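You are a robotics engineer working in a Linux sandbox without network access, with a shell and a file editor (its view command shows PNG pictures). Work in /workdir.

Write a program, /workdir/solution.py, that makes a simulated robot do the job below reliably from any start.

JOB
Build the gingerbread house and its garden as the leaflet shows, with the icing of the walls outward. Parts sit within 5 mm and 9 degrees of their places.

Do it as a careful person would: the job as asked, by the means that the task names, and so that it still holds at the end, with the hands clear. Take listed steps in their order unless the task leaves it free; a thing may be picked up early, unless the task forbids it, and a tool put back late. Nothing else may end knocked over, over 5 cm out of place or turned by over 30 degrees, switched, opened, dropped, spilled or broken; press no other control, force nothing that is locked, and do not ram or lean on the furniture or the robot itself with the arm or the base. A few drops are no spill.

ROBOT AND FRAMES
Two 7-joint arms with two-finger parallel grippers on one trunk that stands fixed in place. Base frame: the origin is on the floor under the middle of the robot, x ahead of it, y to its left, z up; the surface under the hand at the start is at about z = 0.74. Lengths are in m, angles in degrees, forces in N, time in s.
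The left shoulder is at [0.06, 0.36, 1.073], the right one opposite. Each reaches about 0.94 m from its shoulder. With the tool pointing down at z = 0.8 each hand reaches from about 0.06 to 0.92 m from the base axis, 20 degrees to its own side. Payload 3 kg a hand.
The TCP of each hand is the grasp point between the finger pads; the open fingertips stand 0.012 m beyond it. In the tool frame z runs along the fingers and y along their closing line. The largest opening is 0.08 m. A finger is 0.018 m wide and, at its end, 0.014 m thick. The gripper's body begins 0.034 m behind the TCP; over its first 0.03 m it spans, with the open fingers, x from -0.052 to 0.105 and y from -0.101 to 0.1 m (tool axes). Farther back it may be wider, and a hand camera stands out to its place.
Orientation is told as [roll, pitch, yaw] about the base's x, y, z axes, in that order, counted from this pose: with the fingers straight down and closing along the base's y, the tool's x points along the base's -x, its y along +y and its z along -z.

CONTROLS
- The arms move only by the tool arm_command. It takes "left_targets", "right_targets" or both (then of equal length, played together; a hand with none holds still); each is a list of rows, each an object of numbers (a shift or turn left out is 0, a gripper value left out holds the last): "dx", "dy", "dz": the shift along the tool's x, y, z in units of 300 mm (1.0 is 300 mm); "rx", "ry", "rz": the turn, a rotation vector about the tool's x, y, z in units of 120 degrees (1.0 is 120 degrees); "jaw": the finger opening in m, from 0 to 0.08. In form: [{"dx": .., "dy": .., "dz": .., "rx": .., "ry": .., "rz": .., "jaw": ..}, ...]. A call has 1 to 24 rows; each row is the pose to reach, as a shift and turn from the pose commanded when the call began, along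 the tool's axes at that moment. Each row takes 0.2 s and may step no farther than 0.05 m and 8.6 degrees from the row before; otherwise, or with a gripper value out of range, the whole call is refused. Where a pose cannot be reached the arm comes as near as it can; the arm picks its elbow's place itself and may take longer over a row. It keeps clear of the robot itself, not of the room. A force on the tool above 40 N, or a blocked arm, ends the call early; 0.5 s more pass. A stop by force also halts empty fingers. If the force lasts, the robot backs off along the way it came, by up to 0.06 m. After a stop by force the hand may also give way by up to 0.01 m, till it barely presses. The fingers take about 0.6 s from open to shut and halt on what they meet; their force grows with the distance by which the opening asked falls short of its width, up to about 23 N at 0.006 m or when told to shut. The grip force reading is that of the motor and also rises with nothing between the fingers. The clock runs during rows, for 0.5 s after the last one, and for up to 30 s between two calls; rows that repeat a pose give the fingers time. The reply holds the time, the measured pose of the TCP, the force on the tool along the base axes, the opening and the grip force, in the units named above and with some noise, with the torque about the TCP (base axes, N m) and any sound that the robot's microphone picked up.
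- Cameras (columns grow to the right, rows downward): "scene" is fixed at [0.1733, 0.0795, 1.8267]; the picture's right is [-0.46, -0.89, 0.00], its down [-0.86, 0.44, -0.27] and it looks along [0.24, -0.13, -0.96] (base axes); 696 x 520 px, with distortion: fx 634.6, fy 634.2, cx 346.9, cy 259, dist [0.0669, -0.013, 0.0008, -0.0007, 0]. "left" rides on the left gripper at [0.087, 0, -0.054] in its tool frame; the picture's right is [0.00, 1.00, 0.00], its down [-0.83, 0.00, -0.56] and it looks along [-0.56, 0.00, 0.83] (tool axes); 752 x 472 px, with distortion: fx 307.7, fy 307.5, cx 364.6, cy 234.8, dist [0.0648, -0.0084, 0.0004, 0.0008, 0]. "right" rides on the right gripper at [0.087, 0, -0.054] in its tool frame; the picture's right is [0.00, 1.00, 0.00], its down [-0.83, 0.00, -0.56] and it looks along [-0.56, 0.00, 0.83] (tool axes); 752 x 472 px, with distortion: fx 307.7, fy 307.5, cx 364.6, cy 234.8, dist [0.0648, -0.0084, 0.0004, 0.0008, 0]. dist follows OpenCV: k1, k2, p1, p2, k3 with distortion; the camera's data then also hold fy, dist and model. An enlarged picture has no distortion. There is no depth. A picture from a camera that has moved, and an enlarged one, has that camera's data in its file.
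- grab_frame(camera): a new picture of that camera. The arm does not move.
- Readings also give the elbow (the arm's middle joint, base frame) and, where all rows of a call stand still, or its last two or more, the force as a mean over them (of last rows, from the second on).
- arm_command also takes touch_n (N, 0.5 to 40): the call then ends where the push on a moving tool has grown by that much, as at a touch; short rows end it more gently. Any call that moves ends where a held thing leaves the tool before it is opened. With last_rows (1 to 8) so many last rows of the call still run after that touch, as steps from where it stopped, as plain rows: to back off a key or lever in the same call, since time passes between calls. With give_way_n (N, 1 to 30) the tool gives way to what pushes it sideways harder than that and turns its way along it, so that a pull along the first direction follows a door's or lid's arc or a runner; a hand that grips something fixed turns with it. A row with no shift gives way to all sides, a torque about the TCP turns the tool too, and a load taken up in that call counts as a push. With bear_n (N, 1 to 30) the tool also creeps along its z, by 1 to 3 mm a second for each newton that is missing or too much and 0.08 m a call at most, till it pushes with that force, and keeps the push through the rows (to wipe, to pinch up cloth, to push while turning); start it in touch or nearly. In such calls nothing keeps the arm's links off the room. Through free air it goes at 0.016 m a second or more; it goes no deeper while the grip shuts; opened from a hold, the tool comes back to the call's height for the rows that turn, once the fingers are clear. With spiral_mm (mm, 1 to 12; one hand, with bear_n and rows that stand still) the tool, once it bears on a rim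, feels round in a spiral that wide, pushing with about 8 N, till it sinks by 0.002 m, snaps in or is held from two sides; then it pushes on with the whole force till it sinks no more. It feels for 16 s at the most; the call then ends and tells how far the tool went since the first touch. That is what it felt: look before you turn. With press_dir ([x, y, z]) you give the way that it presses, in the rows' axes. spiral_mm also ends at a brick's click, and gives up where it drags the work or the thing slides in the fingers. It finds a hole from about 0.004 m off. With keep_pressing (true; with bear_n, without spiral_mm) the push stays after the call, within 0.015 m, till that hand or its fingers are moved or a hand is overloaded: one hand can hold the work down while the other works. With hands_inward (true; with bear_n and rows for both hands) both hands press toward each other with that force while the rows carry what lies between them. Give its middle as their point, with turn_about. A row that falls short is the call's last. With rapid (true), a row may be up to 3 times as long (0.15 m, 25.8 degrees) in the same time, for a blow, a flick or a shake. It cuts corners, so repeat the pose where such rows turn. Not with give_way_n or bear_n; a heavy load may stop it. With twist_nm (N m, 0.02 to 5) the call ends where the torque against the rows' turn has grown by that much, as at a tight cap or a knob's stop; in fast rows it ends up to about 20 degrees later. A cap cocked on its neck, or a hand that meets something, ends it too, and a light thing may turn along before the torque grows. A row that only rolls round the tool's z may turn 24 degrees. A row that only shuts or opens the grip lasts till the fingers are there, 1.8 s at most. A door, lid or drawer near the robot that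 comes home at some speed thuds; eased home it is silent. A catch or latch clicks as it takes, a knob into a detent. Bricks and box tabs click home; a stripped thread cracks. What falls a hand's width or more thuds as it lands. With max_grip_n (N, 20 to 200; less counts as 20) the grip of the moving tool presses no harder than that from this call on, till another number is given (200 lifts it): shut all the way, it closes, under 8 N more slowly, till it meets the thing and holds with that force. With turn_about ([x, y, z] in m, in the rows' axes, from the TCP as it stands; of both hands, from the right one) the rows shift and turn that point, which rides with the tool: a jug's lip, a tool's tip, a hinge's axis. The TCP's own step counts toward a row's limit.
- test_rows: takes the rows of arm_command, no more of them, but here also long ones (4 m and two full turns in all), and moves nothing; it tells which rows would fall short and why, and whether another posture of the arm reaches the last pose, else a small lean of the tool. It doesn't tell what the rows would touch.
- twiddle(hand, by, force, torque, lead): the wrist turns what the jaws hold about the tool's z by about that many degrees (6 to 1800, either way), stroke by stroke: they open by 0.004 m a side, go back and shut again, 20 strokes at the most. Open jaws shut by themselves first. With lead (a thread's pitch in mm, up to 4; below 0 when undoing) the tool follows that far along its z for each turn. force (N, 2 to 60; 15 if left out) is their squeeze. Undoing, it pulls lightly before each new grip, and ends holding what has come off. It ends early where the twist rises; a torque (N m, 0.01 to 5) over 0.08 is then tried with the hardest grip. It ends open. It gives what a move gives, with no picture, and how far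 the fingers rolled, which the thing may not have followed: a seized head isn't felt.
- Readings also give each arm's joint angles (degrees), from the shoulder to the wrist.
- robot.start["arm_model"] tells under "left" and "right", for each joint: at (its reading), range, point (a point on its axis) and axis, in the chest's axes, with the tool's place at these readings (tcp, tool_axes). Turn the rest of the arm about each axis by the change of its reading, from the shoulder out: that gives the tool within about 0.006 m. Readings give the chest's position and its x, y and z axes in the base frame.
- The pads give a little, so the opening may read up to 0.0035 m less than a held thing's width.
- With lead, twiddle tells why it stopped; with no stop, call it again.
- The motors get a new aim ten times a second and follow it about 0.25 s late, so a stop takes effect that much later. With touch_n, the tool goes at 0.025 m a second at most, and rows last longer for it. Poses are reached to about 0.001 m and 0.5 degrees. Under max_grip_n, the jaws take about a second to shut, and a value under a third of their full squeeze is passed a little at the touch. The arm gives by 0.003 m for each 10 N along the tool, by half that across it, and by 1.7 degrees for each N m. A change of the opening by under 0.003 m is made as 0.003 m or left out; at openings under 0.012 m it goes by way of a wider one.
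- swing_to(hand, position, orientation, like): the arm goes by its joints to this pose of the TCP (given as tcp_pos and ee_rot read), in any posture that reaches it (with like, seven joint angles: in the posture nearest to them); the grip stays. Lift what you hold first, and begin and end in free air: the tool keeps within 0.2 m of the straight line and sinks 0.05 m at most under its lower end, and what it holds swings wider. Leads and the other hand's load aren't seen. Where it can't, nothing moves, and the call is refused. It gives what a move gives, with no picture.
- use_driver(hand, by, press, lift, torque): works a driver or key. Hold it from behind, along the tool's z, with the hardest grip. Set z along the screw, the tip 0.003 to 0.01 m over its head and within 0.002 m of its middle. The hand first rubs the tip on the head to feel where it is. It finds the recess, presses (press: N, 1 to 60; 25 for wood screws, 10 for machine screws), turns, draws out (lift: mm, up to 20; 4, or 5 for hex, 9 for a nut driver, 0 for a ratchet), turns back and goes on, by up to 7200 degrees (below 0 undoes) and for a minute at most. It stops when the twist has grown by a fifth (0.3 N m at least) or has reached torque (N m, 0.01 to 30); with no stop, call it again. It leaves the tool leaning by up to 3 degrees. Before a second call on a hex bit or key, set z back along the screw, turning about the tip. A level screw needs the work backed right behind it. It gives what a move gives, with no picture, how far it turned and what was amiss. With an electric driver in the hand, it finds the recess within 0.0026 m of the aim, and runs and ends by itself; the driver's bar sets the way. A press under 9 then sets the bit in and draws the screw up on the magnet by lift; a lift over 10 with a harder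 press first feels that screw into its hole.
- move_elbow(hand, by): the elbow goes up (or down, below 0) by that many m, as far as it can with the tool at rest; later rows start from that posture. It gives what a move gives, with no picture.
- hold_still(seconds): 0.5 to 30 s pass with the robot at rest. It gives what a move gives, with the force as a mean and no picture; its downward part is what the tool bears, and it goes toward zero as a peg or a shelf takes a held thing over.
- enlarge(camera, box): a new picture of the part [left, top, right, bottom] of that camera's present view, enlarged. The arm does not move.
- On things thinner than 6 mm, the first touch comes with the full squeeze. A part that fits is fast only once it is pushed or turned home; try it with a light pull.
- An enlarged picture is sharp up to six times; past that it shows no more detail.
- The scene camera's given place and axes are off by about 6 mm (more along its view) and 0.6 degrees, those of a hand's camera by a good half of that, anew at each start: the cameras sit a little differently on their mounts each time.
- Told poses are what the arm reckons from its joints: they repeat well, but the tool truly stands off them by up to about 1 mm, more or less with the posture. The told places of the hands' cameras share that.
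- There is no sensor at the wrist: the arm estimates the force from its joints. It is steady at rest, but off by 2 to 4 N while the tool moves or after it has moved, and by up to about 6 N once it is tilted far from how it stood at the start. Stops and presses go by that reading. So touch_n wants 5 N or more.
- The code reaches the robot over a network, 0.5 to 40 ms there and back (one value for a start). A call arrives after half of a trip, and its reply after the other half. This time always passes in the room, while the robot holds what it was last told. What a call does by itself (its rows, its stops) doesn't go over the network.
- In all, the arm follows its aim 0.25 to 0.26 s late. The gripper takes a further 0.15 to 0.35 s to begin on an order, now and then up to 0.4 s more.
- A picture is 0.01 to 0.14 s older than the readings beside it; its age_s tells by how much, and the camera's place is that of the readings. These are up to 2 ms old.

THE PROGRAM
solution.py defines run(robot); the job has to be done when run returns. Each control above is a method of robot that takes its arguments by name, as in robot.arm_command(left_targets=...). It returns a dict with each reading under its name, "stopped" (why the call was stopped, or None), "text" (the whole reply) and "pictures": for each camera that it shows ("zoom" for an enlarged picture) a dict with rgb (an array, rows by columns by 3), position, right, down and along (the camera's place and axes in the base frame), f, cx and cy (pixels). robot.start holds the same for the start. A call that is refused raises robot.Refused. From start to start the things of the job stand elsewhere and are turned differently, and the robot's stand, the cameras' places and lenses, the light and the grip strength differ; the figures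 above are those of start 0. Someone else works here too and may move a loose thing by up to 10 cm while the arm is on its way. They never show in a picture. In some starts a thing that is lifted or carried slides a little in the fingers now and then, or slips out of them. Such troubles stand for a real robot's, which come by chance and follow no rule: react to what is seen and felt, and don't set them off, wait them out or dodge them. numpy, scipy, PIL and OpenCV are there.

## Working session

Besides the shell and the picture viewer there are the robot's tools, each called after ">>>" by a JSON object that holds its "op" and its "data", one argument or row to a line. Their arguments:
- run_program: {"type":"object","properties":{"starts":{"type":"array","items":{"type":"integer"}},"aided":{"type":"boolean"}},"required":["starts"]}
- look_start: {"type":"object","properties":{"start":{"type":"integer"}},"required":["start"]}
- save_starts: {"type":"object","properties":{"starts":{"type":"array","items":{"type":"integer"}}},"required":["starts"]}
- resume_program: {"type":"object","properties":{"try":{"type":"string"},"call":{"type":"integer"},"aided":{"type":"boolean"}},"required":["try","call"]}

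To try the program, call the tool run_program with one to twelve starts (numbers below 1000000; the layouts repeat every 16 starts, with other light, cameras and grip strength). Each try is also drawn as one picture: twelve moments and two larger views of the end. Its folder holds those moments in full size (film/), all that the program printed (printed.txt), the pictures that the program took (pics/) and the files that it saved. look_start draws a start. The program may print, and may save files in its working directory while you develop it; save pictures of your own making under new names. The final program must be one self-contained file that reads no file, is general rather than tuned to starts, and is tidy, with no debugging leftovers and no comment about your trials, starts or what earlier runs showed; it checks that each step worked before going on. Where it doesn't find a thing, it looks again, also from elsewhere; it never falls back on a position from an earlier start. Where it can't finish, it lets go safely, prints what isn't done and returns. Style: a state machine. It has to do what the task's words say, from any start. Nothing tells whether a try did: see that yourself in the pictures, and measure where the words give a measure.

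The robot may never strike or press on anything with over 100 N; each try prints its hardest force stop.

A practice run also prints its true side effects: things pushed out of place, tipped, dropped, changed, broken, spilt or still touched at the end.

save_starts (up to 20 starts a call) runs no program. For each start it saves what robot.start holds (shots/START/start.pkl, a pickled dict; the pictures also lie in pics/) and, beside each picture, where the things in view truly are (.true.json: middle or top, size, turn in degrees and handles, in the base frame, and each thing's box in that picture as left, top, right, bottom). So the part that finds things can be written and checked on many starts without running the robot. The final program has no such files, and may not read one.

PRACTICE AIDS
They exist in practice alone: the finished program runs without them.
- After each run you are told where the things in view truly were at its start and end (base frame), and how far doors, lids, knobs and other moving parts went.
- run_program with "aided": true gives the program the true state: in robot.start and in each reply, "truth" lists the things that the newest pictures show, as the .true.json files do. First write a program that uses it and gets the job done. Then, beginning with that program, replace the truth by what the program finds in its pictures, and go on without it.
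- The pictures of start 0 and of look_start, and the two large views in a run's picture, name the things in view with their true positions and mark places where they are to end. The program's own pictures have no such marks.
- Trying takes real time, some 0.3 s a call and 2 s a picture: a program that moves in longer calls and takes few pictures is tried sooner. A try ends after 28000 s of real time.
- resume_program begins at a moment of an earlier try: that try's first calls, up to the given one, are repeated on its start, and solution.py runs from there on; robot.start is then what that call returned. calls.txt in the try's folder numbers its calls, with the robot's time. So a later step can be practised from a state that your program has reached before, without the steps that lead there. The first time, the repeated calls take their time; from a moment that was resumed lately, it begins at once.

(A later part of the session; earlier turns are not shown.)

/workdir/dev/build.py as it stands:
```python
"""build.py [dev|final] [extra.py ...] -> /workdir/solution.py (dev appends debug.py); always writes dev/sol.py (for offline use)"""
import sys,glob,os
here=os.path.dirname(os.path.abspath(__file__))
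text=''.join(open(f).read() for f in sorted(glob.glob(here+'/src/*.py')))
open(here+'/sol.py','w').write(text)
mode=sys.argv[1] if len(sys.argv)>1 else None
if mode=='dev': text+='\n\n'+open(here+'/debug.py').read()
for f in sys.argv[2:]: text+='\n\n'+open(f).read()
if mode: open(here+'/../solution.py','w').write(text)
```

```bash
cd /workdir/dev; cat src/50_arm.py; cat kin.py; cat sim.py; cat debug.py
```

```text
# ----------------------------------------------------------------------------------------- arms

class Setback(Exception):
    """A step did not go as planned."""


class Chain:
    """The joints of an arm: where they put the tool, and which of their angles put it at a pose."""

    EASE = np.array([0, 10, 0, 110, 0, 65, -45.0])
    GIVE = np.array([100, 80, 80, 80, 110, 90, 170.0])
    SEEDS = np.array([(q3 / -2, 15, q3, 110, q5, 65, q7) for q3, q5 in ((0, 0), (50, -70), (-50, 70), (30, 70), (-30, -70))
                      for q7 in (-160, -45, 70)])

    def __init__(self, model, chest):
        self.zero = np.array(model["at"])
        self.low, self.high = np.array(model["range"]).T
        self.axes = unit(np.array(model["axis"])) @ chest[:3, :3].T
        self.points = moved(chest, 1000 * np.array(model["point"]))
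        self.tool = chest @ told_pose(model["tcp"], model["tool_axes"])
        self.crosses = np.cross(np.eye(3), self.axes[:, None])

    def forward(self, joints):
        """The tool's poses, and the points and axes of the joints, for rows of joint angles."""
        turns = np.radians(joints - self.zero)[..., None, None]
        turns = np.eye(3) + np.sin(turns) * self.crosses + (1 - np.cos(turns)) * (self.crosses @ self.crosses)
        pose, points, axes = np.tile(np.eye(4), (len(joints), 1, 1)), [], []
        for k in range(7):
            points.append(pose[:, :3, :3] @ self.points[k] + pose[:, :3, 3])
            axes.append(pose[:, :3, :3] @ self.axes[k])
            pose[:, :3, :3] = pose[:, :3, :3] @ turns[:, k]
            pose[:, :3, 3] = points[k] - pose[:, :3, :3] @ self.points[k]
        return pose @ self.tool, np.stack(points, 1), np.stack(axes, 1)

    def strain(self, joints):
        """How awkward each posture is."""
        room = np.minimum(joints - self.low, self.high - joints)
        return (((joints - self.EASE) / self.GIVE) ** 2 + 3 * ramp(room, 28, 0) ** 2).sum(-1)

    def solve(self, goal, joints, relax):
        """Steers rows of joint angles to the pose, easing their strain if told to; also tells which got there."""
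        for left in range(30 if relax else 10, -1, -1):
            pose, points, axes = self.forward(joints)
            slopes = np.concatenate([np.cross(axes, pose[:, None, :3, 3] - points) / 300, axes], 2)
            miss = np.c_[(goal[:3, 3] - pose[:, :3, 3]) / 300,
                         Rotation.from_matrix(goal[:3, :3] @ pose[:, :3, :3].transpose(0, 2, 1)).as_rotvec()]
            square = slopes.transpose(0, 2, 1) @ slopes
            drift = np.zeros_like(joints)
            if relax and left > 4:
                nudge = np.eye(7) * 0.5
                drift = np.clip(6 * (self.strain(joints[:, None] - nudge) - self.strain(joints[:, None] + nudge)), -0.2, 0.2)
            step = np.linalg.solve(square + 0.002 * np.eye(6), miss[..., None] - slopes.transpose(0, 2, 1) @ drift[..., None])
            step = np.degrees((slopes @ step)[..., 0] + drift)
            joints = np.clip(joints + step / np.maximum(np.abs(step).max(1, keepdims=True) / 25, 1), self.low + 3, self.high - 3)
        return joints, (norm(miss) < 0.004) & (np.linalg.eigvalsh(square)[:, 0] > 0.07 ** 2)

    def follow(self, joints, goal):
        """The posture that an arm would come to on a straight way to the goal, or None."""
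        joints, reached = self.solve(goal, joints[None], False)
        return joints[0] if reached[0] else None

    def spheres(self, joints):
        """Balls that hold the arm from the elbow to the flange, as centres for each posture, and radii."""
        pose, points, _ = self.forward(joints)
        elbow, wrist = points[:, 3], points[:, 4]
        centres = [elbow + share * (wrist - elbow) for share in (0, 0.25, 0.5, 0.75, 1)]
        centres = np.concatenate([np.stack(centres, 1), moved(pose, [(0, 0, -215), (0, 0, -150)])], 1)
        return centres, np.array([95, 95, 80, 75, 72, 62, 60.0])


def told_pose(position, axes):
    pose = frame(1000 * np.array(position))
    pose[:3, :3] = Rotation.from_matrix(np.array(axes).T).as_matrix()
    return pose


class Rig:
    """The robot, its latest readings and its two arms."""

    def __init__(self, robot):
        self.robot, self.readings = robot, robot.start
        self.arms = [Arm(self, "left"), Arm(self, "right")]

    def call(self, control, **arguments):
        try:
            reply = getattr(self.robot, control)(**arguments)
        except self.robot.Refused as refusal:
            raise Setback(f"{control} was refused: {refusal}") from refusal
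        if "left_tcp_pos" in reply:
            self.readings = reply
        return reply


class Arm:
    """One arm with its gripper and its camera.

    Its load is the part that it holds, at the pose held in the tool's frame.  Its mishaps are the poses
    of the tool at which something has gone wrong in the present step.
    """

    def __init__(self, rig, name):
        self.rig, self.name, self.side = rig, name, 1 if name == "left" else -1
        start = rig.readings
        self.chain = Chain(start["arm_model"][name], told_pose(start["chest position"], start["chest axes"]))
        self.picture = start["pictures"][name]
        self.shift, self.gain = np.zeros(3), np.ones(3)
        self.load, self.held, self.pinched, self.mishaps = None, None, 0.0, []
        self.mount = inverse(self.tool) @ told_pose(self.picture["position"],
                                                    [self.picture[axis] for axis in ("right", "down", "along")])

    def reading(self, name):
        return np.array(self.rig.readings[f"{self.name}_{name}"], float)

    @property
    def tool(self):
        return frame(1000 * self.reading("tcp_pos") + self.shift, *self.reading("ee_rot")) @ DOWN

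    @property
    def joints(self):
        return self.reading("joint angles")

    @property
    def opening(self):
        return 1000 * float(self.reading("grip_width"))

    @property
    def squeeze(self):
        return float(self.reading("gripper_force"))

    @property
    def other(self):
        return self.rig.arms[self.side > 0]

    def command(self, rows, **options):
        return self.rig.call("arm_command", **{f"{self.name}_targets": rows}, **options)["stopped"]

    def grip(self, opening):
        self.command([{"jaw": float(np.clip(opening, 0, 80)) / 1000}] * 3, max_grip_n=20)

    def pinch(self, width):
        """Closes on a thing of this width just firmly enough to carry it, since most of the parts are soft."""
        self.grip(width - 3.7)
        if self.squeeze < 4:
            self.grip(width - 6.7)
        self.pinched = self.opening

    @property
    def gripping(self):
        return self.squeeze > 1.5 and self.opening > self.pinched - 2.5

    def rows(self, goal, pace, lead=None):
        """The rows of a straight move to the goal; with a lead, the first row goes to that pose."""
        first, last = np.zeros(6) if lead is None else offset(self.tool, lead), offset(self.tool, goal)
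        count = int(np.ceil(max(norm((last - first)[:3]) / pace, norm((last - first)[3:]) / 6, 1)))
        steps = np.linspace(first, last, count + 1)[lead is None:] / (300, 300, 300, 120, 120, 120)
        return [dict(zip(("dx", "dy", "dz", "rx", "ry", "rz"), step.tolist())) for step in steps]

    def glide(self, goal, pace=20.0, touch=None, lead=None):
        """Moves straight to the goal, by pace in each row.  Returns whether it got there without a stop."""
        for _ in range(8):
            rows = self.rows(goal, pace, lead)
            if self.command(rows[:24], **({"touch_n": touch} if touch else {})):
                return False
            if len(rows) <= 24:
                break
            lead = None
        miss = offset(self.tool, goal)
        return norm(miss[:3]) < 5 and norm(miss[3:]) < 3

    def move(self, goal, pace=20.0, touch=None):
        """Like glide, where the way should be free."""
        if not self.glide(goal, pace, touch):
            raise Setback(f"the {self.name} hand was held up")

    def swing(self, joints):
        """Swings to a posture.  Returns whether the robot knew a way there."""
        goal = self.chain.forward(joints[None])[0][0]
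        turn = Rotation.from_matrix((goal @ DOWN)[:3, :3]).as_euler("xyz", degrees=True)
        try:
            reply = self.rig.call("swing_to", hand=self.name, position=((goal[:3, 3] - self.shift) / 1000).tolist(),
                                  orientation=turn.tolist(), like=joints.tolist())
        except Setback:
            return False
        if reply["stopped"]:
            raise Setback(f"the {self.name} arm was stopped: {reply['stopped']}")
        return True

    def camera(self, tool):
        """The camera as it would stand with the tool at a pose."""
        return Camera(self.picture, tool @ self.mount,
                      hand_bodies(tool, self.opening) + hand_bodies(self.other.tool, self.other.opening))

    def look(self, point=None, radius=None):
        """Takes a picture; with a point, an enlarged one that shows the given radius round it."""
        self.rig.call("hold_still", seconds=0.5)
        camera, picture = self.camera(self.tool), None
        if point is not None:
            half = max(radius * camera.focus[0] / norm(point - camera.origin), camera.size[1] / 8)
            half = half * camera.size / camera.size[1]
            if half[1] < camera.size[1] / 2.6:
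                middle = np.clip(camera.project(point)[0], half, camera.size - half)
                window = np.r_[middle - half, middle + half].astype(int).tolist()
                picture = self.rig.call("enlarge", camera=self.name, box=window)["pictures"]["zoom"]
        picture = picture or self.rig.call("grab_frame", camera=self.name)["pictures"][self.name]
        return View(picture, camera.pose, camera.hands, self.gain)
"""kinematic dry run of the whole job on the surveyed layouts (no vision)"""
from sim import *
from multiprocessing import Pool
import io,contextlib
def one(lay):
    j=world(lay); w=j.world; rig=w.rig; rig.readings=dict(rig.readings); out=[]; n=[0]
    def put(arm,q):
        T=arm.chain.forward(q[None])[0][0]; R=rig.readings; R[arm.name+'_joint angles']=q; R[arm.name+'_tcp_pos']=T[:3,3]/1000; R[arm.name+'_ee_rot']=py(T@DOWN)[3:]; n[0]+=1
    def glide(arm,goal,pace=20,touch=None,lead=None):
        q=arm.chain.follow(arm.joints,goal)
        if q is None:
            q,_=arm.chain.solve(goal,arm.joints[None],False); q=q[0]; m=offset(arm.chain.forward(q[None])[0][0],goal)
            if norm(m)>3: out.append('!glide'); return False
        put(arm,q); return True
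    def grip(arm,o): rig.readings[arm.name+'_grip_width']=max(o,0)/1000; rig.readings[arm.name+'_gripper_force']=0
    def pinch(arm,o): grip(arm,o-1); rig.readings[arm.name+'_gripper_force']=9; arm.pinched=arm.opening
    class V(Camera):
        def fill(s,*a): return 1,1
    def look(arm,*a): c=arm.camera(arm.tool); c.__class__=V; return c
    Arm.glide,Arm.swing,Arm.grip,Arm.pinch,Arm.look=glide,lambda a,q:put(a,q) or True,grip,pinch,look
    sol.fit=lambda b,*a,**k:Fit(b.pose,1,1,None); sol.refine=lambda k,p,*a:Fit(p,1,1,None)
    for a in w.arms: put(a,a.joints)
    def command(arm,rows,**k):
        r=rows[-1]; glide(arm,arm.tool@twist(np.array([r[x] for x in('dx','dy','dz','rx','ry','rz')])*(300,300,300,120,120,120)))
    Arm.command=command
    FIX={7:frame((583.85,-504.23,756.4),15.43,13.39,65.44),14:frame((574.8,-481.21,756.25),14.46,1.8,83.73)}
    for p in w.parts:
        if p.pose is None: p.pose=FIX[lay]
        elif p.kind is LOLLY and not p.slab and abs(p.pose[2,1])>.9: p.pose=frame((*p.pose[:2,3],745),rx=90,rz=heading(p.pose[:3,2])+90)
        elif 'gum' in p.kind.name and angle(p.pose[:3,2],UP)>120: p.pose=frame((*p.centre[:2],749),ry=91.8)
    ex=World.examine
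    def examine(*a):
        v=ex(*a)
        if len(v)<3: out.append(f'W{len(v)-1}')
        return v
    World.examine=examine
    st=State.NEXT; j.surveyed=True; t0=time.process_time()
    while st is not State.DONE:
        t=time.process_time(); s0=st
        try: st=getattr(j,st.name.lower())()
        except Setback as e:
            out.append(f'[{s0.name}:{e}]'); j.setbacks+=4; st=State.RECOVER
            if j.setbacks>9:
                p=j.candidates()[0]; p.pose,p.slab,p.step=j.strategy.goal(j.step).pose,w.base,j.step; st=State.NEXT
                for a in w.arms: a.load=None
                if s0 is State.PARK: break
        if s0 is State.NEXT and j.step: out.append(f'{[s is j.step for s in STEPS].index(True)}:')
        if s0 is State.PLAN and st is State.PICK: r=j.route; out.append(f'{r.arm.name[0]}{r.cost:.1f}'+('' if r.target.step else f'>({j.part.kind.name[:5]}{"H"*bool(r.target.slab)})'))
        if s0 is State.DRAG: out.append('DRAG')
        if st is State.INSPECT: st=State.PARK
        if time.process_time()-t>12: out.append(f'({s0.name} {time.process_time()-t:.0f}s)')
    print(lay,' '.join(out).replace(': ',':'),f'| moves {n[0]} cpu {time.process_time()-t0:.0f}',flush=True)
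if __name__=='__main__':
    with Pool(2,maxtasksperchild=1) as P: P.map(one,[int(a) for a in sys.argv[1:]] or range(16),1)
"""offline worlds from the survey-only runs 021/022"""
from off import *
import glob,sol
class Fake:
    class Refused(Exception): pass
def world(lay):
    d=glob.glob(f'/workdir/runs/02[12]_start{32+lay}')[0]; R=pickle.load(open(d+'/rec.pkl','rb'))
    r=Fake(); r.start=R['start']; j=Job(r); w=j.world
    for s,(n,p) in zip(w.slabs,R['slabs']): s.pose=p
    w.leaflets=[Body(LEAFLET,p) for n,p in R['leaflets']]
    kinds={k.name:k for k,_ in RACK_PARTS+BOARD_PARTS}
    for i,((n,p,_),h) in enumerate(zip(R['parts'],R['homes'])):
        w.parts.append(Part(kinds[n],(w.rack if i<10 else w.board) if h else None,p))
    if os.path.exists('/workdir/dev/refined.pkl'):
        for i,p in pickle.load(open('/workdir/dev/refined.pkl','rb'))[lay].items(): w.parts[i].pose=p
    return j
def topview(w,size=1.0,x=(250,800),y=(-650,250)):
    im=np.zeros((int((x[1]-x[0])*size),int((y[1]-y[0])*size),3),np.uint8)+40
    col={GINGER:(30,80,160),WOOD:(120,170,210),RED:(0,0,255),GREEN:(0,200,0),YELLOW:(0,230,255),WHITE:(230,230,230),STRIPED:(200,120,255),0:(60,60,60),DARK:(0,0,0)}
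    P=[(moved(b.pose,c),k) for b in w.leaflets+w.scene() for c,k in zip(b.shape.pieces,b.shape.colours)]
    for c,k in sorted(P,key=lambda e:e[0][:,2].max()):
        cv2.fillConvexPoly(im,cv2.convexHull(np.int32(np.c_[y[1]-c[:,1],x[1]-c[:,0]]*size)),col[k])
    return im
if __name__=='__main__':
    ims=[]
    for lay in range(16):
        w=world(lay).world; ims.append(label(topview(w,.5,(250,800),(-620,180)),str(lay)))
        print(lay,[p.kind.name for p in w.parts if p.pose is None],[f'{p.kind.name[:3]}:{p.centre[2]-740:.0f}/{angle(p.pose[:3,2],UP):.0f}' for p in w.parts[14:] if p.pose is not None])
    grid(ims,4)
# ---- development only
import pickle, time, traceback, sys, warnings
warnings.filterwarnings('ignore',message='Gimbal')
_LOG=open('log.txt','w',buffering=1); _REC=[]; _VIEWS={}; _N=[0]; _JOB=[None]; _TRUTH=[[]]; _STATE=['']
_NAMES={id(v):k for k,v in list(globals().items()) if isinstance(v,Shape)}
np.set_printoptions(precision=1,suppress=True,linewidth=200)
def _py(T): return np.r_[T[:3,3],Rotation.from_matrix(T[:3,:3]).as_euler('xyz',degrees=True)]
def _log(*a): print(*a,file=_LOG)
def _idx(j): return -1 if j is None or j.step is None else [s is j.step for s in STEPS].index(True)
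def _pack(bs): return [(_NAMES[id(b.shape)],b.pose.copy()) for b in bs]
_call=Rig.call
def _rcall(self,control,**kw):
    _N[0]+=1
    try: r=_call(self,control,**kw)
    except Setback as e:
        _log('   REFUSED',_N[0],str(e)[:100],{k:np.round(v,3).tolist() if k!='hand' else v for k,v in kw.items() if 'targets' not in k},[a.joints.tolist() for a in self.arms]); raise
    if r.get('truth'): _TRUTH[0]=r['truth']
    if r.get('stopped'): _log('   STOP',_N[0],control,r['stopped'][:200].replace('stopped in row','row'),[np.round(r[h+'_wrist_force'],1) for h in('left','right')])
    snd=[l for l in r.get('text','').split('\n') if 'sound' in l.lower() or 'heard' in l.lower()]
    if snd: _log('   SOUND',_N[0],snd)
    return r
Rig.call=_rcall
_look=Arm.look
def _alook(self,*a,**k):
    v=_look(self,*a,**k); v.n=_N[0]; v.arm=self; v.truth=_TRUTH[0]; return v
Arm.look=_alook
_fit=fit
def fit(body,views,scene,*a,**k):
    f=_fit(body,views,scene,*a,**k); who=sys._getframe(1).f_code.co_name
    if who=='refine': _RF.append(f); return f
    if who=='fit_either': who=sys._getframe(2).f_code.co_name
    if who!='fits': _note(who,body,views,scene,f)
    return f
def _note(who,body,views,scene,f):
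    nm=_NAMES[id(body.shape)]; c=moved(f.pose,body.shape.centre)
    _REC.append(dict(who=who,step=_idx(_JOB[0]),state=_STATE[0],name=nm,start=body.pose.copy(),pose=f.pose,q=f.quality,scene=_pack(scene),
        views=[dict(n=v.n,pose=v.pose.copy(),focus=v.focus,middle=v.middle,lens=v.lens,hands=_pack(v.hands),gain=v.arm.gain) for v in views]))
    P=moved(f.pose,body.shape.corners); mid=(P.min(0)+P.max(0))/2
    tr=[(np.array(t['centre'])*1000-mid,t.get('tilt')) for t in views[-1].truth if 'centre' in t and norm(np.array(t['centre'])*1000-mid)<9 and who!='anchor'][:1]
    _log(f'   #{len(_REC)-1} {who} {nm} v{[v.n for v in views]} q={f.quality:.2f}/{f.last:.2f} d={offset(body.pose,f.pose)}',*(['T',*tr[0]] if tr else []))
_refine=refine; _RF=[]
def refine(kind,pose,views,scene,floor):
    _RF.clear(); f=_refine(kind,pose,views,scene,floor); _note('refine',Body(kind.shape,pose),views,scene,f)
    _log('      at',_py(f.pose),'rivals',[(round(float(g.quality),2),round(float(angle(g.pose[:3,2],f.pose[:3,2])))) for g in sorted(_RF,key=lambda g:-g.quality) if angle(g.pose[:3,2],f.pose[:3,2])>30][:2]); return f
def _wrap(name):
    m=getattr(Job,name)
    def w(self):
        _JOB[0]=self; _STATE[0]=name; t=time.process_time(); n=_N[0]
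        if name!='next': _log(f'{_idx(self)} {name.upper()} call {n} clock {self.world.rig.readings["clock"]:.0f}')
        try: r=m(self)
        except Setback as e:
            _log('   SETBACK',e); raise
        finally:
            if time.process_time()-t>3: _log(f'   cpu {time.process_time()-t:.1f}')
        if name=='plan' and r is State.PICK:
            p=self.route; _log(f'   {self.part.kind.name} {p.arm.name} cost {p.cost:.1f} w {p.hold.width} hold {_py(p.hold.tool@DOWN)} gap {p.pick.gap} tool {_py(p.pick.tool@DOWN)}')
            if not p.target.step: _log(f'   NOTE detour({self.part.kind.name}{" in hole" if p.target.slab else ""})')
        if name=='pick' and r is State.CARRY: _log(f'   opening {self.arm.opening:.1f} squeeze {self.arm.squeeze:.0f} width {self.route.hold.width}')
        if name=='carry': _log(f'   cost {self.stance.cost:.1f} gap {self.stance.gap} drop {self.stance.drop} height {self.height} tool {_py(self.stance.tool@DOWN)}')
        if name=='verify': _log('   placed',np.round(difference(self.part.shape,self.part.pose,self.world.base.pose@self.step.goal),1),'short',round(self.short,1))
        if name=='measure': _log('   held',offset(inverse(self.route.hold.tool),self.arm.held))
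        if name=='next' and _idx(self)>=_STOP: return State.PARK
        if r is State.PARK and name!='inspect' and self.step is not None and _SKIP and not (self.arm and self.arm.load):
            _log('   NOTE SKIPPED'); _SKIPS.append(1); self.candidates()[0].step=self.step; self.inspections=9
            if len(_SKIPS)<3 and _idx(self)>5: return State.NEXT
        return r
    setattr(Job,name,w)
_STOP=99; _SKIP=True; _SKIPS=[]; Job.PATIENCE=7
for _s in State:
    if _s is not State.DONE: _wrap(_s.name.lower())
_print=print
def print(*a,**k):
    if k: _print(*a,**k)
    elif 'longer' in str(a[0]): _log('   NOTE',*a)
def run(robot):
    try: Job(robot).run()
    except Exception:
        _log(traceback.format_exc()); _print(traceback.format_exc()[-600:])
    finally:
        j=_JOB[0]; _log('END calls',_N[0],'cpu',round(time.process_time()))
        pickle.dump(dict(rec=_REC,parts=[(p.kind.name,p.pose,p.step is not None) for p in j.world.parts],slabs=_pack([s for s in j.world.slabs if s.pose is not None]),leaflets=_pack(j.world.leaflets),
            arms=[(a.mount,a.shift,a.gain) for a in j.world.arms],start=dict(robot.start),homes=[p.slab is not None for p in j.world.parts]),open('rec.pkl','wb'))
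```

```bash
cd /workdir/dev; cat src/30_vision.py src/35_search.py; cat ed.py; nproc
```

```text
# --------------------------------------------------------------------------------------- vision

def likeness(rgb, white=None):
    """How much each pixel looks like each of the seven colours, from 0 to 1.

    Unless it is told how bright white is, white is judged against the rest of its row.
    """
    hue, sat, val = np.moveaxis(cv2.cvtColor(rgb / np.float32(255), cv2.COLOR_RGB2HSV), -1, 0)
    dull = 0.33 if white else np.clip(0.75 * sat.max(-1, keepdims=True), 0.33, 0.45)
    white = white or np.maximum(rgb.min(-1).max(-1, keepdims=True), 110)
    hue = (hue + 60) % 360 - 60
    lit = ramp(val, 0.04, 0.1)
    pale = rgb.min(-1) / white
    past_red = ramp(hue - np.minimum(5 + 14 * val, 12), -2.5, 2.5)
    past_ginger = ramp(hue - 15 * sat - 12 * val, 7.5, 13)
    past_wood = ramp(hue + 30 * sat, 56, 62) * ramp(hue, 33, 38)
    past_yellow = ramp(hue, 65, 85)
    return np.stack([past_red * (1 - past_ginger) * ramp(sat, 0.3, 0.5) * lit,
                     past_ginger * (1 - past_wood) * ramp(sat, 0.2, 0.32) * ramp(val, 0.08, 0.2),
                     (1 - past_red) * ramp(hue, -25, -15) * ramp(sat, 0.22, 0.42) * ramp(val, 0.08, 0.18),
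                     past_yellow * ramp(hue, 185, 165) * ramp(sat, 0.15, 0.3) * lit,
                     past_wood * (1 - past_yellow) * ramp(sat, 0.25, 0.4) * ramp(val, 0.15, 0.25),
                     ramp(pale, 0.42, 0.68) * ramp(sat, dull, dull - 0.13),
                     ramp(pale, 0.62, 0.36)], -1).astype(np.float32)


def channels(colour):
    """The seven flags of a colour, or of each of several."""
    return (np.asarray(colour)[..., None] >> np.arange(7) & 1).astype(np.float32)


def cast(origin, rays, bodies):
    """For each ray: how far it gets, which of the bodies it meets (-1 for none) and the colour there."""
    reach, which, colour = np.full(len(rays), np.inf), np.full(len(rays), -1), np.zeros(len(rays), int)
    for index, body in enumerate(bodies):
        near = np.flatnonzero(norm(np.cross(rays, body.centre - origin)) < body.shape.radius)
        if not near.size:
            continue
        start, ways = moved(inverse(body.pose), origin), rays[near] @ body.pose[:3, :3]
        for planes, paint in zip(body.shape.planes, body.shape.colours):
            enter, leave = crossing(planes, start, ways)
            hit = (enter < leave) & (enter > 10) & (enter < reach[near])
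            reach[near[hit]], which[near[hit]], colour[near[hit]] = enter[hit], index, paint
    return reach, which, colour


def crossing(planes, starts, ways):
    """Where lines enter and leave a convex piece."""
    slope = ways @ planes[:, :3].T + 1e-9
    reach = -(starts @ planes[:, :3].T + planes[:, 3]) / slope
    return np.where(slope < 0, reach, -np.inf).max(-1), np.where(slope > 0, reach, np.inf).min(-1)


Edges = namedtuple("Edges", "point seen normal pixel expected")


class Camera:
    """A camera at a pose, with the lens told in one of its pictures and the hands that may stand in its view."""

    def __init__(self, picture, pose, hands):
        self.pose, self.hands = pose, hands
        self.focus = np.array([picture["f"], picture.get("fy", picture["f"])])
        self.middle = np.array([picture["cx"], picture["cy"]]) - 0.5
        self.lens = np.array(picture.get("dist", np.zeros(5)))[:4]
        self.size = np.array(picture["rgb"].shape[1::-1])

    @property
    def origin(self):
        return self.pose[:3, 3]

    def project(self, points):
        """The pixels of points, and whether they lie in the picture."""
        local = moved(inverse(self.pose), points).astype(np.float32)
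        depth = np.maximum(local[..., 2], 1)
        x, y = np.clip(local[..., 0] / depth, -1.6, 1.6), np.clip(local[..., 1] / depth, -1.6, 1.6)
        k1, k2, p1, p2 = self.lens.astype(np.float32)
        rr = x * x + y * y
        swell = 1 + rr * (k1 + k2 * rr)
        u = (x * swell + 2 * p1 * x * y + p2 * (rr + 2 * x * x)) * self.focus[0] + self.middle[0]
        v = (y * swell + 2 * p2 * x * y + p1 * (rr + 2 * y * y)) * self.focus[1] + self.middle[1]
        inside = (u > 0) & (v > 0) & (u < self.size[0] - 1) & (v < self.size[1] - 1) & (local[..., 2] > 10)
        return np.stack([u, v], -1).astype(np.float32), inside

    def sees(self, points, scene, margin=2.0):
        """Whether each point lies in the picture with nothing before it."""
        reach = cast(self.origin, unit(points - self.origin), scene + self.hands)[0]
        return self.project(points)[1] & (reach > norm(points - self.origin) - margin)

    def outline(self, body, scene):
        """The samples of the body's rim that stand out against what lies behind them."""
        rim, turn = body.shape.rim, body.pose[:3, :3]
        facing = np.einsum("sfk,sk->sf", rim.faces, moved(inverse(body.pose), self.origin) - rim.point) > 0
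        index = np.flatnonzero(facing[:, 0] != facing[:, 1])
        points, tangents = moved(body.pose, rim.point[index]), rim.tangent[index] @ turn.T
        normals = unit(np.cross(tangents, points - self.origin))
        normals *= np.sign((normals * (rim.outward[index] @ turn.T)).sum(1))[:, None]
        depth = norm(points - self.origin)
        aside = np.maximum(0.8, 1.5 * depth / self.focus[0])[:, None] * normals
        reach, which, behind = (values.reshape(2, -1) for values in cast(
            self.origin, unit(np.vstack([points - aside, points + aside]) - self.origin), [body] + scene + self.hands))
        colour = rim.colour[index] & ~behind[1]
        good = ((which[0] == 0) & (reach[1] > depth - 4) & (colour > 0) & self.project(points)[1]
                & (np.abs((tangents * unit(points - self.origin)).sum(1)) < 0.94))
        return index[good], points[good], tangents[good], normals[good], colour[good]

    def information(self, body, scene, point):
        """What a picture would tell about the body's shift and turn at a point, as the inverse of a covariance."""
        index, points, _, normals, colour = self.outline(body, scene)
        slopes = np.c_[normals, np.radians(np.cross(points - point, normals))]
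        weight = np.where(colour == body.shape.rim.colour[index], 1, 0.4) * min(0.3, 20 / max(len(index), 1))
        return slopes.T * weight @ slopes / 0.5 ** 2


class View(Camera):
    """A camera with its picture."""

    def __init__(self, picture, pose, hands, gain):
        super().__init__(picture, pose, hands)
        self.rgb = cv2.GaussianBlur(picture["rgb"].astype(np.float32), (0, 0), 0.6) * np.float32(gain)
        self.maps = {}

    def sample(self, image, points):
        """The image at a two-dimensional array of points, and whether each lies in it."""
        pixels, inside = self.project(points)
        return cv2.remap(image, pixels, None, cv2.INTER_LINEAR), inside

    def tint(self, points):
        """The colour cast at points that should be white."""
        rgb, inside = self.sample(self.rgb, points[None])
        white = np.median(rgb[inside], 0)
        return white / white.mean()

    def cover(self, bodies, colour=-1):
        """The pixels that the bodies, or their pieces of one colour, take up."""
        mask = np.zeros(self.rgb.shape[:2], np.uint8)
        for body in bodies:
            for corners in itertools.compress(body.shape.pieces, body.shape.colours & colour):
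                pixels, inside = self.project(moved(body.pose, np.linspace(corners, corners.mean(0), 3).reshape(-1, 3)))
                if inside.any():
                    cv2.fillConvexPoly(mask, cv2.convexHull(np.int32(pixels + 0.5)), 1)
        return cv2.dilate(mask, np.ones((5, 5))) > 0

    def map(self, colour):
        """A picture of 1 where the colour is, -1 where it is not and 0 where the robot hides the view."""
        if colour not in self.maps:
            ours = np.minimum(likeness(self.rgb, 200.0) @ channels(colour), 1)
            self.maps[colour] = np.float32((2 * ours - 1) * ~self.cover(self.hands))
        return self.maps[colour]

    def edges(self, body, scene, reach):
        """Looks across the body's outline, as far as reach, for the steps where its colour ends."""
        index, points, tangents, normals, colour = self.outline(body, scene)
        if len(index) < 4:
            return None
        pixel = np.median(norm(points - self.origin)) / self.focus[0]
        step = max(0.7 * pixel, reach / 12)
        across = np.arange(-int(reach / step) - 6, int(reach / step) + 7) * step
        rgb, inside = self.sample(self.rgb, points[:, None] + across[:, None] * normals[:, None])
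        ours = np.minimum((likeness(rgb) * channels(colour)[:, None]).sum(-1), 1)
        ours = ndimage.grey_closing(ours, size=(1, int(3 / step) | 1))
        drop = ndimage.correlate1d(ours, np.array([1, 1, 1, 0, -1, -1, -1]) / 3)[:, 5:-5]
        rows = np.arange(len(index))[:, None]
        best = np.argmax(drop * (1 - 0.35 * (across[5:-5] / (reach + step)) ** 2), 1)[:, None]
        window = rgb[rows, best + np.arange(11)]
        change = unit(window[:, 1:4].mean(1) - window[:, 7:10].mean(1))
        slope = np.einsum("stk,sk->st", window[:, :-2] - window[:, 2:], change)
        peak = 2 + np.argmax(slope[:, 2:7], 1)[:, None]
        before, at, after = slope[rows, peak + (-1, 0, 1)].T
        fine = np.clip(0.5 * (before - after) / np.minimum(before - 2 * at + after, -1e-3), -1, 1)
        shift = across[(best + peak + 1)[:, 0]] + fine * step
        found = (drop[rows, best][:, 0] > 0.3) & inside[rows, best + 5][:, 0]
        seen = (points + shift[:, None] * normals)[found]
        expected = np.where(colour == body.shape.rim.colour[index], 1, 0.5).sum()
        return Edges(body.shape.rim.point[index[found]], seen, unit(np.cross(tangents[found], seen - self.origin)),
                     pixel, expected)

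    def fill(self, body, scene):
        """The share of the body's visible area that has its colour, and the share of the body that is visible."""
        points = moved(body.pose, body.shape.core)
        _, which, colour = cast(self.origin, unit(points - self.origin), [body] + scene + self.hands)
        rgb, inside = self.sample(self.rgb, points[None])
        shown = inside[0] & (which == 0)
        ours = np.minimum((likeness(rgb, 170.0)[0] * channels(colour)).sum(-1), 1)
        return ours[shown].sum() / max(shown.sum(), 1), shown.mean()


Fit = namedtuple("Fit", "pose quality last covariance")
FREE = (10, 10, 10, 20, 20, 20)
SLIDING = (10, 10, 0.5, 0.05, 0.05, 5)


def fit(body, views, scene, spread=FREE, reaches=(5, 3, 2, 1.5), axes=None):
    """Moves the body's outline onto the edges in the views.

    spread is how far it may shift along and turn about the given axes (else its own).  The result's quality,
    from 0 to 1, tells how well all views agree with it, and last the same for the last view alone.
    """
    axes = shifted(body.pose, body.centre - body.pose[:3, 3]) if axes is None else axes
    start, count = inverse(axes) @ body.pose, len(views)
    prior = np.r_[spread, np.repeat([0.7] * (count - 1) + [0.15], 3)] ** -2.0
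    state, information = np.zeros(6 + 3 * count), np.diag(prior)

    def as_seen(k):
        return Body(body.shape, axes @ shifted(twist(state[:6]), state[6 + 3 * k:9 + 3 * k]) @ start)

    def misses(k, edges):
        points = moved(as_seen(k).pose, edges.point)
        return points, ((points - edges.seen) * edges.normal).sum(1)

    found = {}
    for reach in reaches:
        found = {k: edges for k, view in enumerate(views) if (edges := view.edges(as_seen(k), scene, reach))}
        for tolerance in np.array([0.6, 0.35, 0.2, 0.2]) * reach:
            information, pull = np.diag(prior), -prior * state
            for k, edges in found.items():
                points, miss = misses(k, edges)
                normals = edges.normal @ axes[:3, :3]
                slopes = np.zeros((len(miss), len(state)))
                slopes[:, :3] = slopes[:, 6 + 3 * k:9 + 3 * k] = normals
                slopes[:, 3:6] = np.radians(np.cross(moved(inverse(axes), points) - state[:3], normals))
                weight = 1 / (1 + (miss / max(tolerance, 0.6 * edges.pixel)) ** 2) ** 1.5
                weight *= min(1, 60 / edges.expected) / (0.15 + 0.4 * edges.pixel) ** 2
                information += slopes.T * weight @ slopes
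                pull -= slopes.T * weight @ miss
            state += np.linalg.solve(information, pull)
    scores = np.zeros((count, 2))
    for k, edges in found.items():
        support = ramp(np.abs(misses(k, edges)[1]) / (0.3 + 0.7 * edges.pixel), 2, 1).sum() / edges.expected
        fill, shown = views[k].fill(as_seen(k), scene)
        scores[k] = min(support, 1) * ramp(fill, 0.1, 0.75), shown
    quality = scores[:, 0] @ scores[:, 1] / max(scores[:, 1].sum(), 0.25)
    return Fit(axes @ twist(state[:6]) @ start, quality, scores[-1, 0], np.linalg.inv(information)[:6, :6])


def fit_either(body, views, scene, tight, loose, margin, axes=None):
    """The fit within the tight spread, unless one within the loose spread is better by the margin."""
    near = fit(body, views, scene, tight, (2.5, 1.5), axes)
    far = fit(body, views, scene, loose, (8, 5, 3, 2, 1.5), axes)
    return far if far.quality > near.quality + margin else near


def plan_view(views, colour, xs, ys, z):
    """What the views show of a colour on a level, as an array over (y, x) from -1 to 1; 0 where none sees it."""
    points = np.stack(np.broadcast_arrays(xs[None, :], ys[:, None], z), -1)
    values = np.array([view.sample(view.map(colour), points)[0] for view in views])
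    return np.float32(values.sum(0) / np.maximum((values != 0).sum(0), 1))


def match_template(views, colour, z, template, area, step, yaws, count=1):
    """The best places and turns, as (score, pose), of a template on a level: a function of x and y to weights."""
    xs, ys = np.arange(*area[0], step), np.arange(*area[1], step)
    top = plan_view(views, colour, xs, ys, z)
    x, y = np.meshgrid(*[np.arange(-int(230 / step), int(230 / step) + 1) * step] * 2)
    best, turn = np.full(top.shape, -1, np.float32), np.zeros(top.shape)
    for yaw in yaws:
        cos, sin = np.cos(np.radians(yaw)), np.sin(np.radians(yaw))
        weights = np.float32(template(cos * x + sin * y, cos * y - sin * x))
        score = cv2.filter2D(top, -1, weights / np.abs(weights).sum(), borderType=cv2.BORDER_CONSTANT)
        turn[score > best] = yaw
        best = np.maximum(best, score)
    peaks = []
    for _ in range(count):
        row, column = np.unravel_index(np.argmax(best), best.shape)
        peaks.append((best[row, column], frame((xs[column], ys[row], z), rz=turn[row, column])))
        best[np.hypot(xs - xs[column], ys[:, None] - ys[row]) < 200] = -1
    return peaks


def slab_template(shape):
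    """Weights for the top of a slab: for its face, against a band round it and against its holes."""
    def weights(x, y):
        beyond = np.maximum(np.abs(x) - shape.corners[:, 0].max(), np.abs(y) - shape.corners[:, 1].max())
        result = np.select([beyond < -20, beyond < 0, beyond < 16], [0.25, 1.0, -1.0])
        for hole in shape.holes:
            (x0, y0, _), (x1, y1, _) = hole.min(0), hole.max(0)
            result[(x > x0) & (x < x1) & (y > y0) & (y < y1)] = -4
        return result
    return weights


def leaflet_template(x, y):
    """Weights for the foot of a leaflet that leans toward +y."""
    return np.select([(np.abs(x) < 205) & (y > 0) & (y < 30), (np.abs(x) < 228) & (y > -22) & (y < 8)], [1.0, -1.0])


def calibrate(shots, base):
    """The errors of the cameras' mounts, the offsets of the arms and the pose of the base.

    Each shot is (arm number, pose of the camera as told, fit of the base in its picture).
    """
    jitter = np.diag([0.35, 0.35, 0.35, 0.06, 0.06, 0.06]) ** 2
    whiten = [np.linalg.cholesky(np.linalg.inv(2 * found.covariance + jitter)).T for _, _, found in shots]
    spread = np.array([4, 4, 5, 0.6, 0.6, 0.6] * 2 + [1.0] * 6 + [50, 50, 1.0, 20])

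    def unpack(x):
        return twist(x[:12].reshape(2, 6)), x[12:18].reshape(2, 3), base @ frame(x[18:21], rz=x[21])

    def errors(x):
        mounts, shifts, pose = unpack(x)
        misses = [weight @ offset(found.pose, told @ inverse(shifted(told @ mounts[arm], shifts[arm])) @ pose)
                  for (arm, told, found), weight in zip(shots, whiten)]
        return np.concatenate(misses + [x / spread])

    return unpack(least_squares(errors, np.zeros(22), loss="soft_l1", f_scale=2.0).x)


def ground(points, slabs, table):
    """The height of the table, or of the slab on it, under each point."""
    height = np.full(points.shape[:-1], table)
    for body in slabs:
        local = moved(inverse(body.pose), points)
        height[(np.abs(local[..., :2]) < body.shape.pieces[0][:, :2].max(0)).all(-1)] = body.pose[2, 3]
    return height


class Search:
    """Looks for a loose thing in views of a scene, by where its colours agree in all of the views."""

    TURNS = twist(np.c_[np.zeros((2500, 3)), Rotation.random(2500, 0).as_rotvec(degrees=True)])

    def __init__(self, shape, views, scene, floor):
        self.shape, self.views, self.scene, self.floor = shape, views, scene, floor
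        self.random = np.random.default_rng(0)
        self.mark = shape.colours[0]
        self.marked = shape.core[shape.core_colour == self.mark]
        self.maps = {colour: [self.unexplained(view, colour) for view in views] for colour in set(shape.colours)}

    def unexplained(self, view, colour):
        """The view's map of a colour with stripes and icing closed, and with 0 where known things have that colour."""
        colour = RED if colour == STRIPED else colour
        image = view.map(colour)
        if self.mark == STRIPED or colour == GINGER:
            width = int(view.focus[0] / (45 if colour == GINGER else 30)) | 1
            image = cv2.morphologyEx(image, cv2.MORPH_CLOSE, cv2.getStructuringElement(cv2.MORPH_ELLIPSE, (width, width)))
        return image * ~view.cover(self.scene, colour)

    def seeds(self, area, count):
        """Points in the area, a pair of corners, where something of the thing's colour seems to be."""
        step, size = 4.0, norm(self.marked - self.marked.mean(0)).max()
        xs, ys, zs = (np.arange(low, high, step) for low, high in zip(*area))
        points = np.stack(np.meshgrid(zs, ys, xs, indexing="ij")[::-1], -1)
        votes = sum(np.maximum(view.sample(image, points.reshape(-1, len(xs), 3))[0], -0.5)
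                    for view, image in zip(self.views, self.maps[self.mark])).reshape(points.shape[:3])
        votes = ndimage.gaussian_filter(np.maximum(votes - 0.8, 0) * (points[..., 2] > self.floor(points[0])),
                                        min(size / 3, 9) / step)
        seeds = []
        while len(seeds) < count and votes.max() > 0.03:
            seeds.append(points.reshape(-1, 3)[np.argmax(votes)])
            votes[norm(points - seeds[-1]) < min(1.3 * size, 30)] = 0
        return seeds

    def agreement(self, poses, weights):
        """For each pose: how well the thing would lie within its colours in the views, and above the ground."""
        total = 0.0
        for colour, images in self.maps.items():
            points = moved(poses, self.shape.core[self.shape.core_colour == colour])
            values = sum(weight * view.sample(image, points)[0]
                         for view, image, weight in zip(self.views, images, weights) if weight) / weights.sum()
            total += (values - 2 * ramp(self.floor(points) - points[..., 2], 0, 8)).mean(1) / len(self.maps)
        return total

    def guesses(self, seed):
        """Some different poses near the seed that agree well with the views, each after its score."""
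        weights = np.array([view.sees(seed + box((-5, 5), (-5, 5), (3,)), self.scene, 8).mean() for view in self.views])
        if np.count_nonzero(weights) < 2:
            return []
        anchor = frame(-self.marked.mean(0))
        poses, starts, guesses = frame(seed) @ self.TURNS, [], []
        for pose in poses[np.argsort(-self.agreement(poses @ anchor, weights))[:200]]:
            if len(starts) < 4 and all(difference(self.shape, pose, other)[1] > 35 for other in starts):
                starts.append(pose)
        for pose in starts:
            spread = np.r_[np.ptp(self.marked, axis=0) / 7 + 1.5, 10, 10, 10]
            for _ in range(8):
                steps = self.random.normal(size=(120, 6)) * spread
                scores = self.agreement(pose @ twist(steps) @ anchor, weights)
                best = np.argsort(-scores)[:15]
                pose, spread = pose @ twist(steps[best].mean(0)), 0.4 * spread + 0.6 * steps[best].std(0)
            guesses.append((scores[best].mean(), pose @ anchor))
        return guesses

    def fits(self, area, count=6):
        """The fits of the shape in the area, the best first."""
        guesses = sorted((guess for seed in self.seeds(area, count) for guess in self.guesses(seed)), key=lambda g: -g[0])
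        fits = [(score, fit(Body(self.shape, pose), self.views, self.scene, reaches=(6, 4, 2.5, 1.5)))
                for score, pose in guesses[:2 * count] if score > max(0.1, guesses[0][0] - 0.45)]
        return [found for _, found in sorted(fits, key=lambda pair: -pair[1].quality - 0.5 * pair[0])]
def sub(f,a,b):
    f='/workdir/dev/src/'+f if not f.startswith('/') else f
    s=open(f).read(); assert s.count(a)==1,(f,s.count(a),a[:80]); open(f,'w').write(s.replace(a,b))
def between(f,a,z,b):
    """replace from the start of a up to the start of z (or the end if z is None)"""
    f='/workdir/dev/src/'+f
    s=open(f).read(); assert s.count(a)==1,(f,s.count(a),a); i=s.index(a); j=len(s) if z is None else s.index(z,i+1); open(f,'w').write(s[:i]+b+s[j:])
2
```

```bash
cd /workdir/dev; python build.py; OMP_NUM_THREADS=1 python sim.py | head -20; ls pics | head
```

```text
0 [] ['sug:7/90', 'lol:41/2', 'red:10/0', 'red:28/0', 'gre:28/0', 'gre:28/0']
1 [] ['sug:24/90', 'lol:41/1', 'red:9/92', 'red:11/0', 'gre:28/0', 'gre:28/0']
2 [] ['sug:24/90', 'lol:7/92', 'red:28/0', 'red:10/0', 'gre:14/146', 'gre:10/0']
3 [] ['sug:23/90', 'lol:6/89', 'red:27/0', 'red:10/0', 'gre:27/0', 'gre:10/0']
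4 [] ['sug:25/90', 'lol:11/78', 'red:10/0', 'red:28/0', 'gre:28/0', 'gre:10/0']
5 [] ['sug:7/90', 'lol:5/84', 'red:10/0', 'red:27/0', 'gre:27/0', 'gre:27/0']
6 [] ['sug:24/90', 'lol:5/90', 'red:10/0', 'red:10/0', 'gre:28/0', 'gre:28/0']
7 ['roof panel'] ['sug:24/90', 'lol:40/1', 'red:9/92', 'red:10/0', 'gre:9/92', 'gre:10/0']
8 [] ['sug:7/90', 'lol:20/57', 'red:10/0', 'red:10/0', 'gre:27/0', 'gre:27/0']
9 [] ['sug:25/90', 'lol:6/90', 'red:11/0', 'red:28/0', 'gre:28/0', 'gre:10/0']
10 [] ['sug:24/90', 'lol:22/57', 'red:10/0', 'red:10/0', 'gre:10/0', 'gre:27/0']
11 [] ['sug:25/90', 'lol:5/90', 'red:28/0', 'red:28/0', 'gre:9/92', 'gre:10/0']
12 [] ['sug:25/90', 'lol:40/2', 'red:28/0', 'red:28/0', 'gre:9/92', 'gre:10/0']
13 [] ['sug:25/90', 'lol:41/1', 'red:10/0', 'red:10/0', 'gre:28/0', 'gre:10/0']
14 ['roof panel'] ['sug:24/90', 'lol:5/90', 'red:27/0', 'red:9/92', 'gre:27/0', 'gre:10/0']
15 [] ['sug:25/90', 'lol:6/90', 'red:10/0', 'red:9/92', 'gre:28/0', 'gre:28/0']ls: cannot access 'pics': No such file or directory
```

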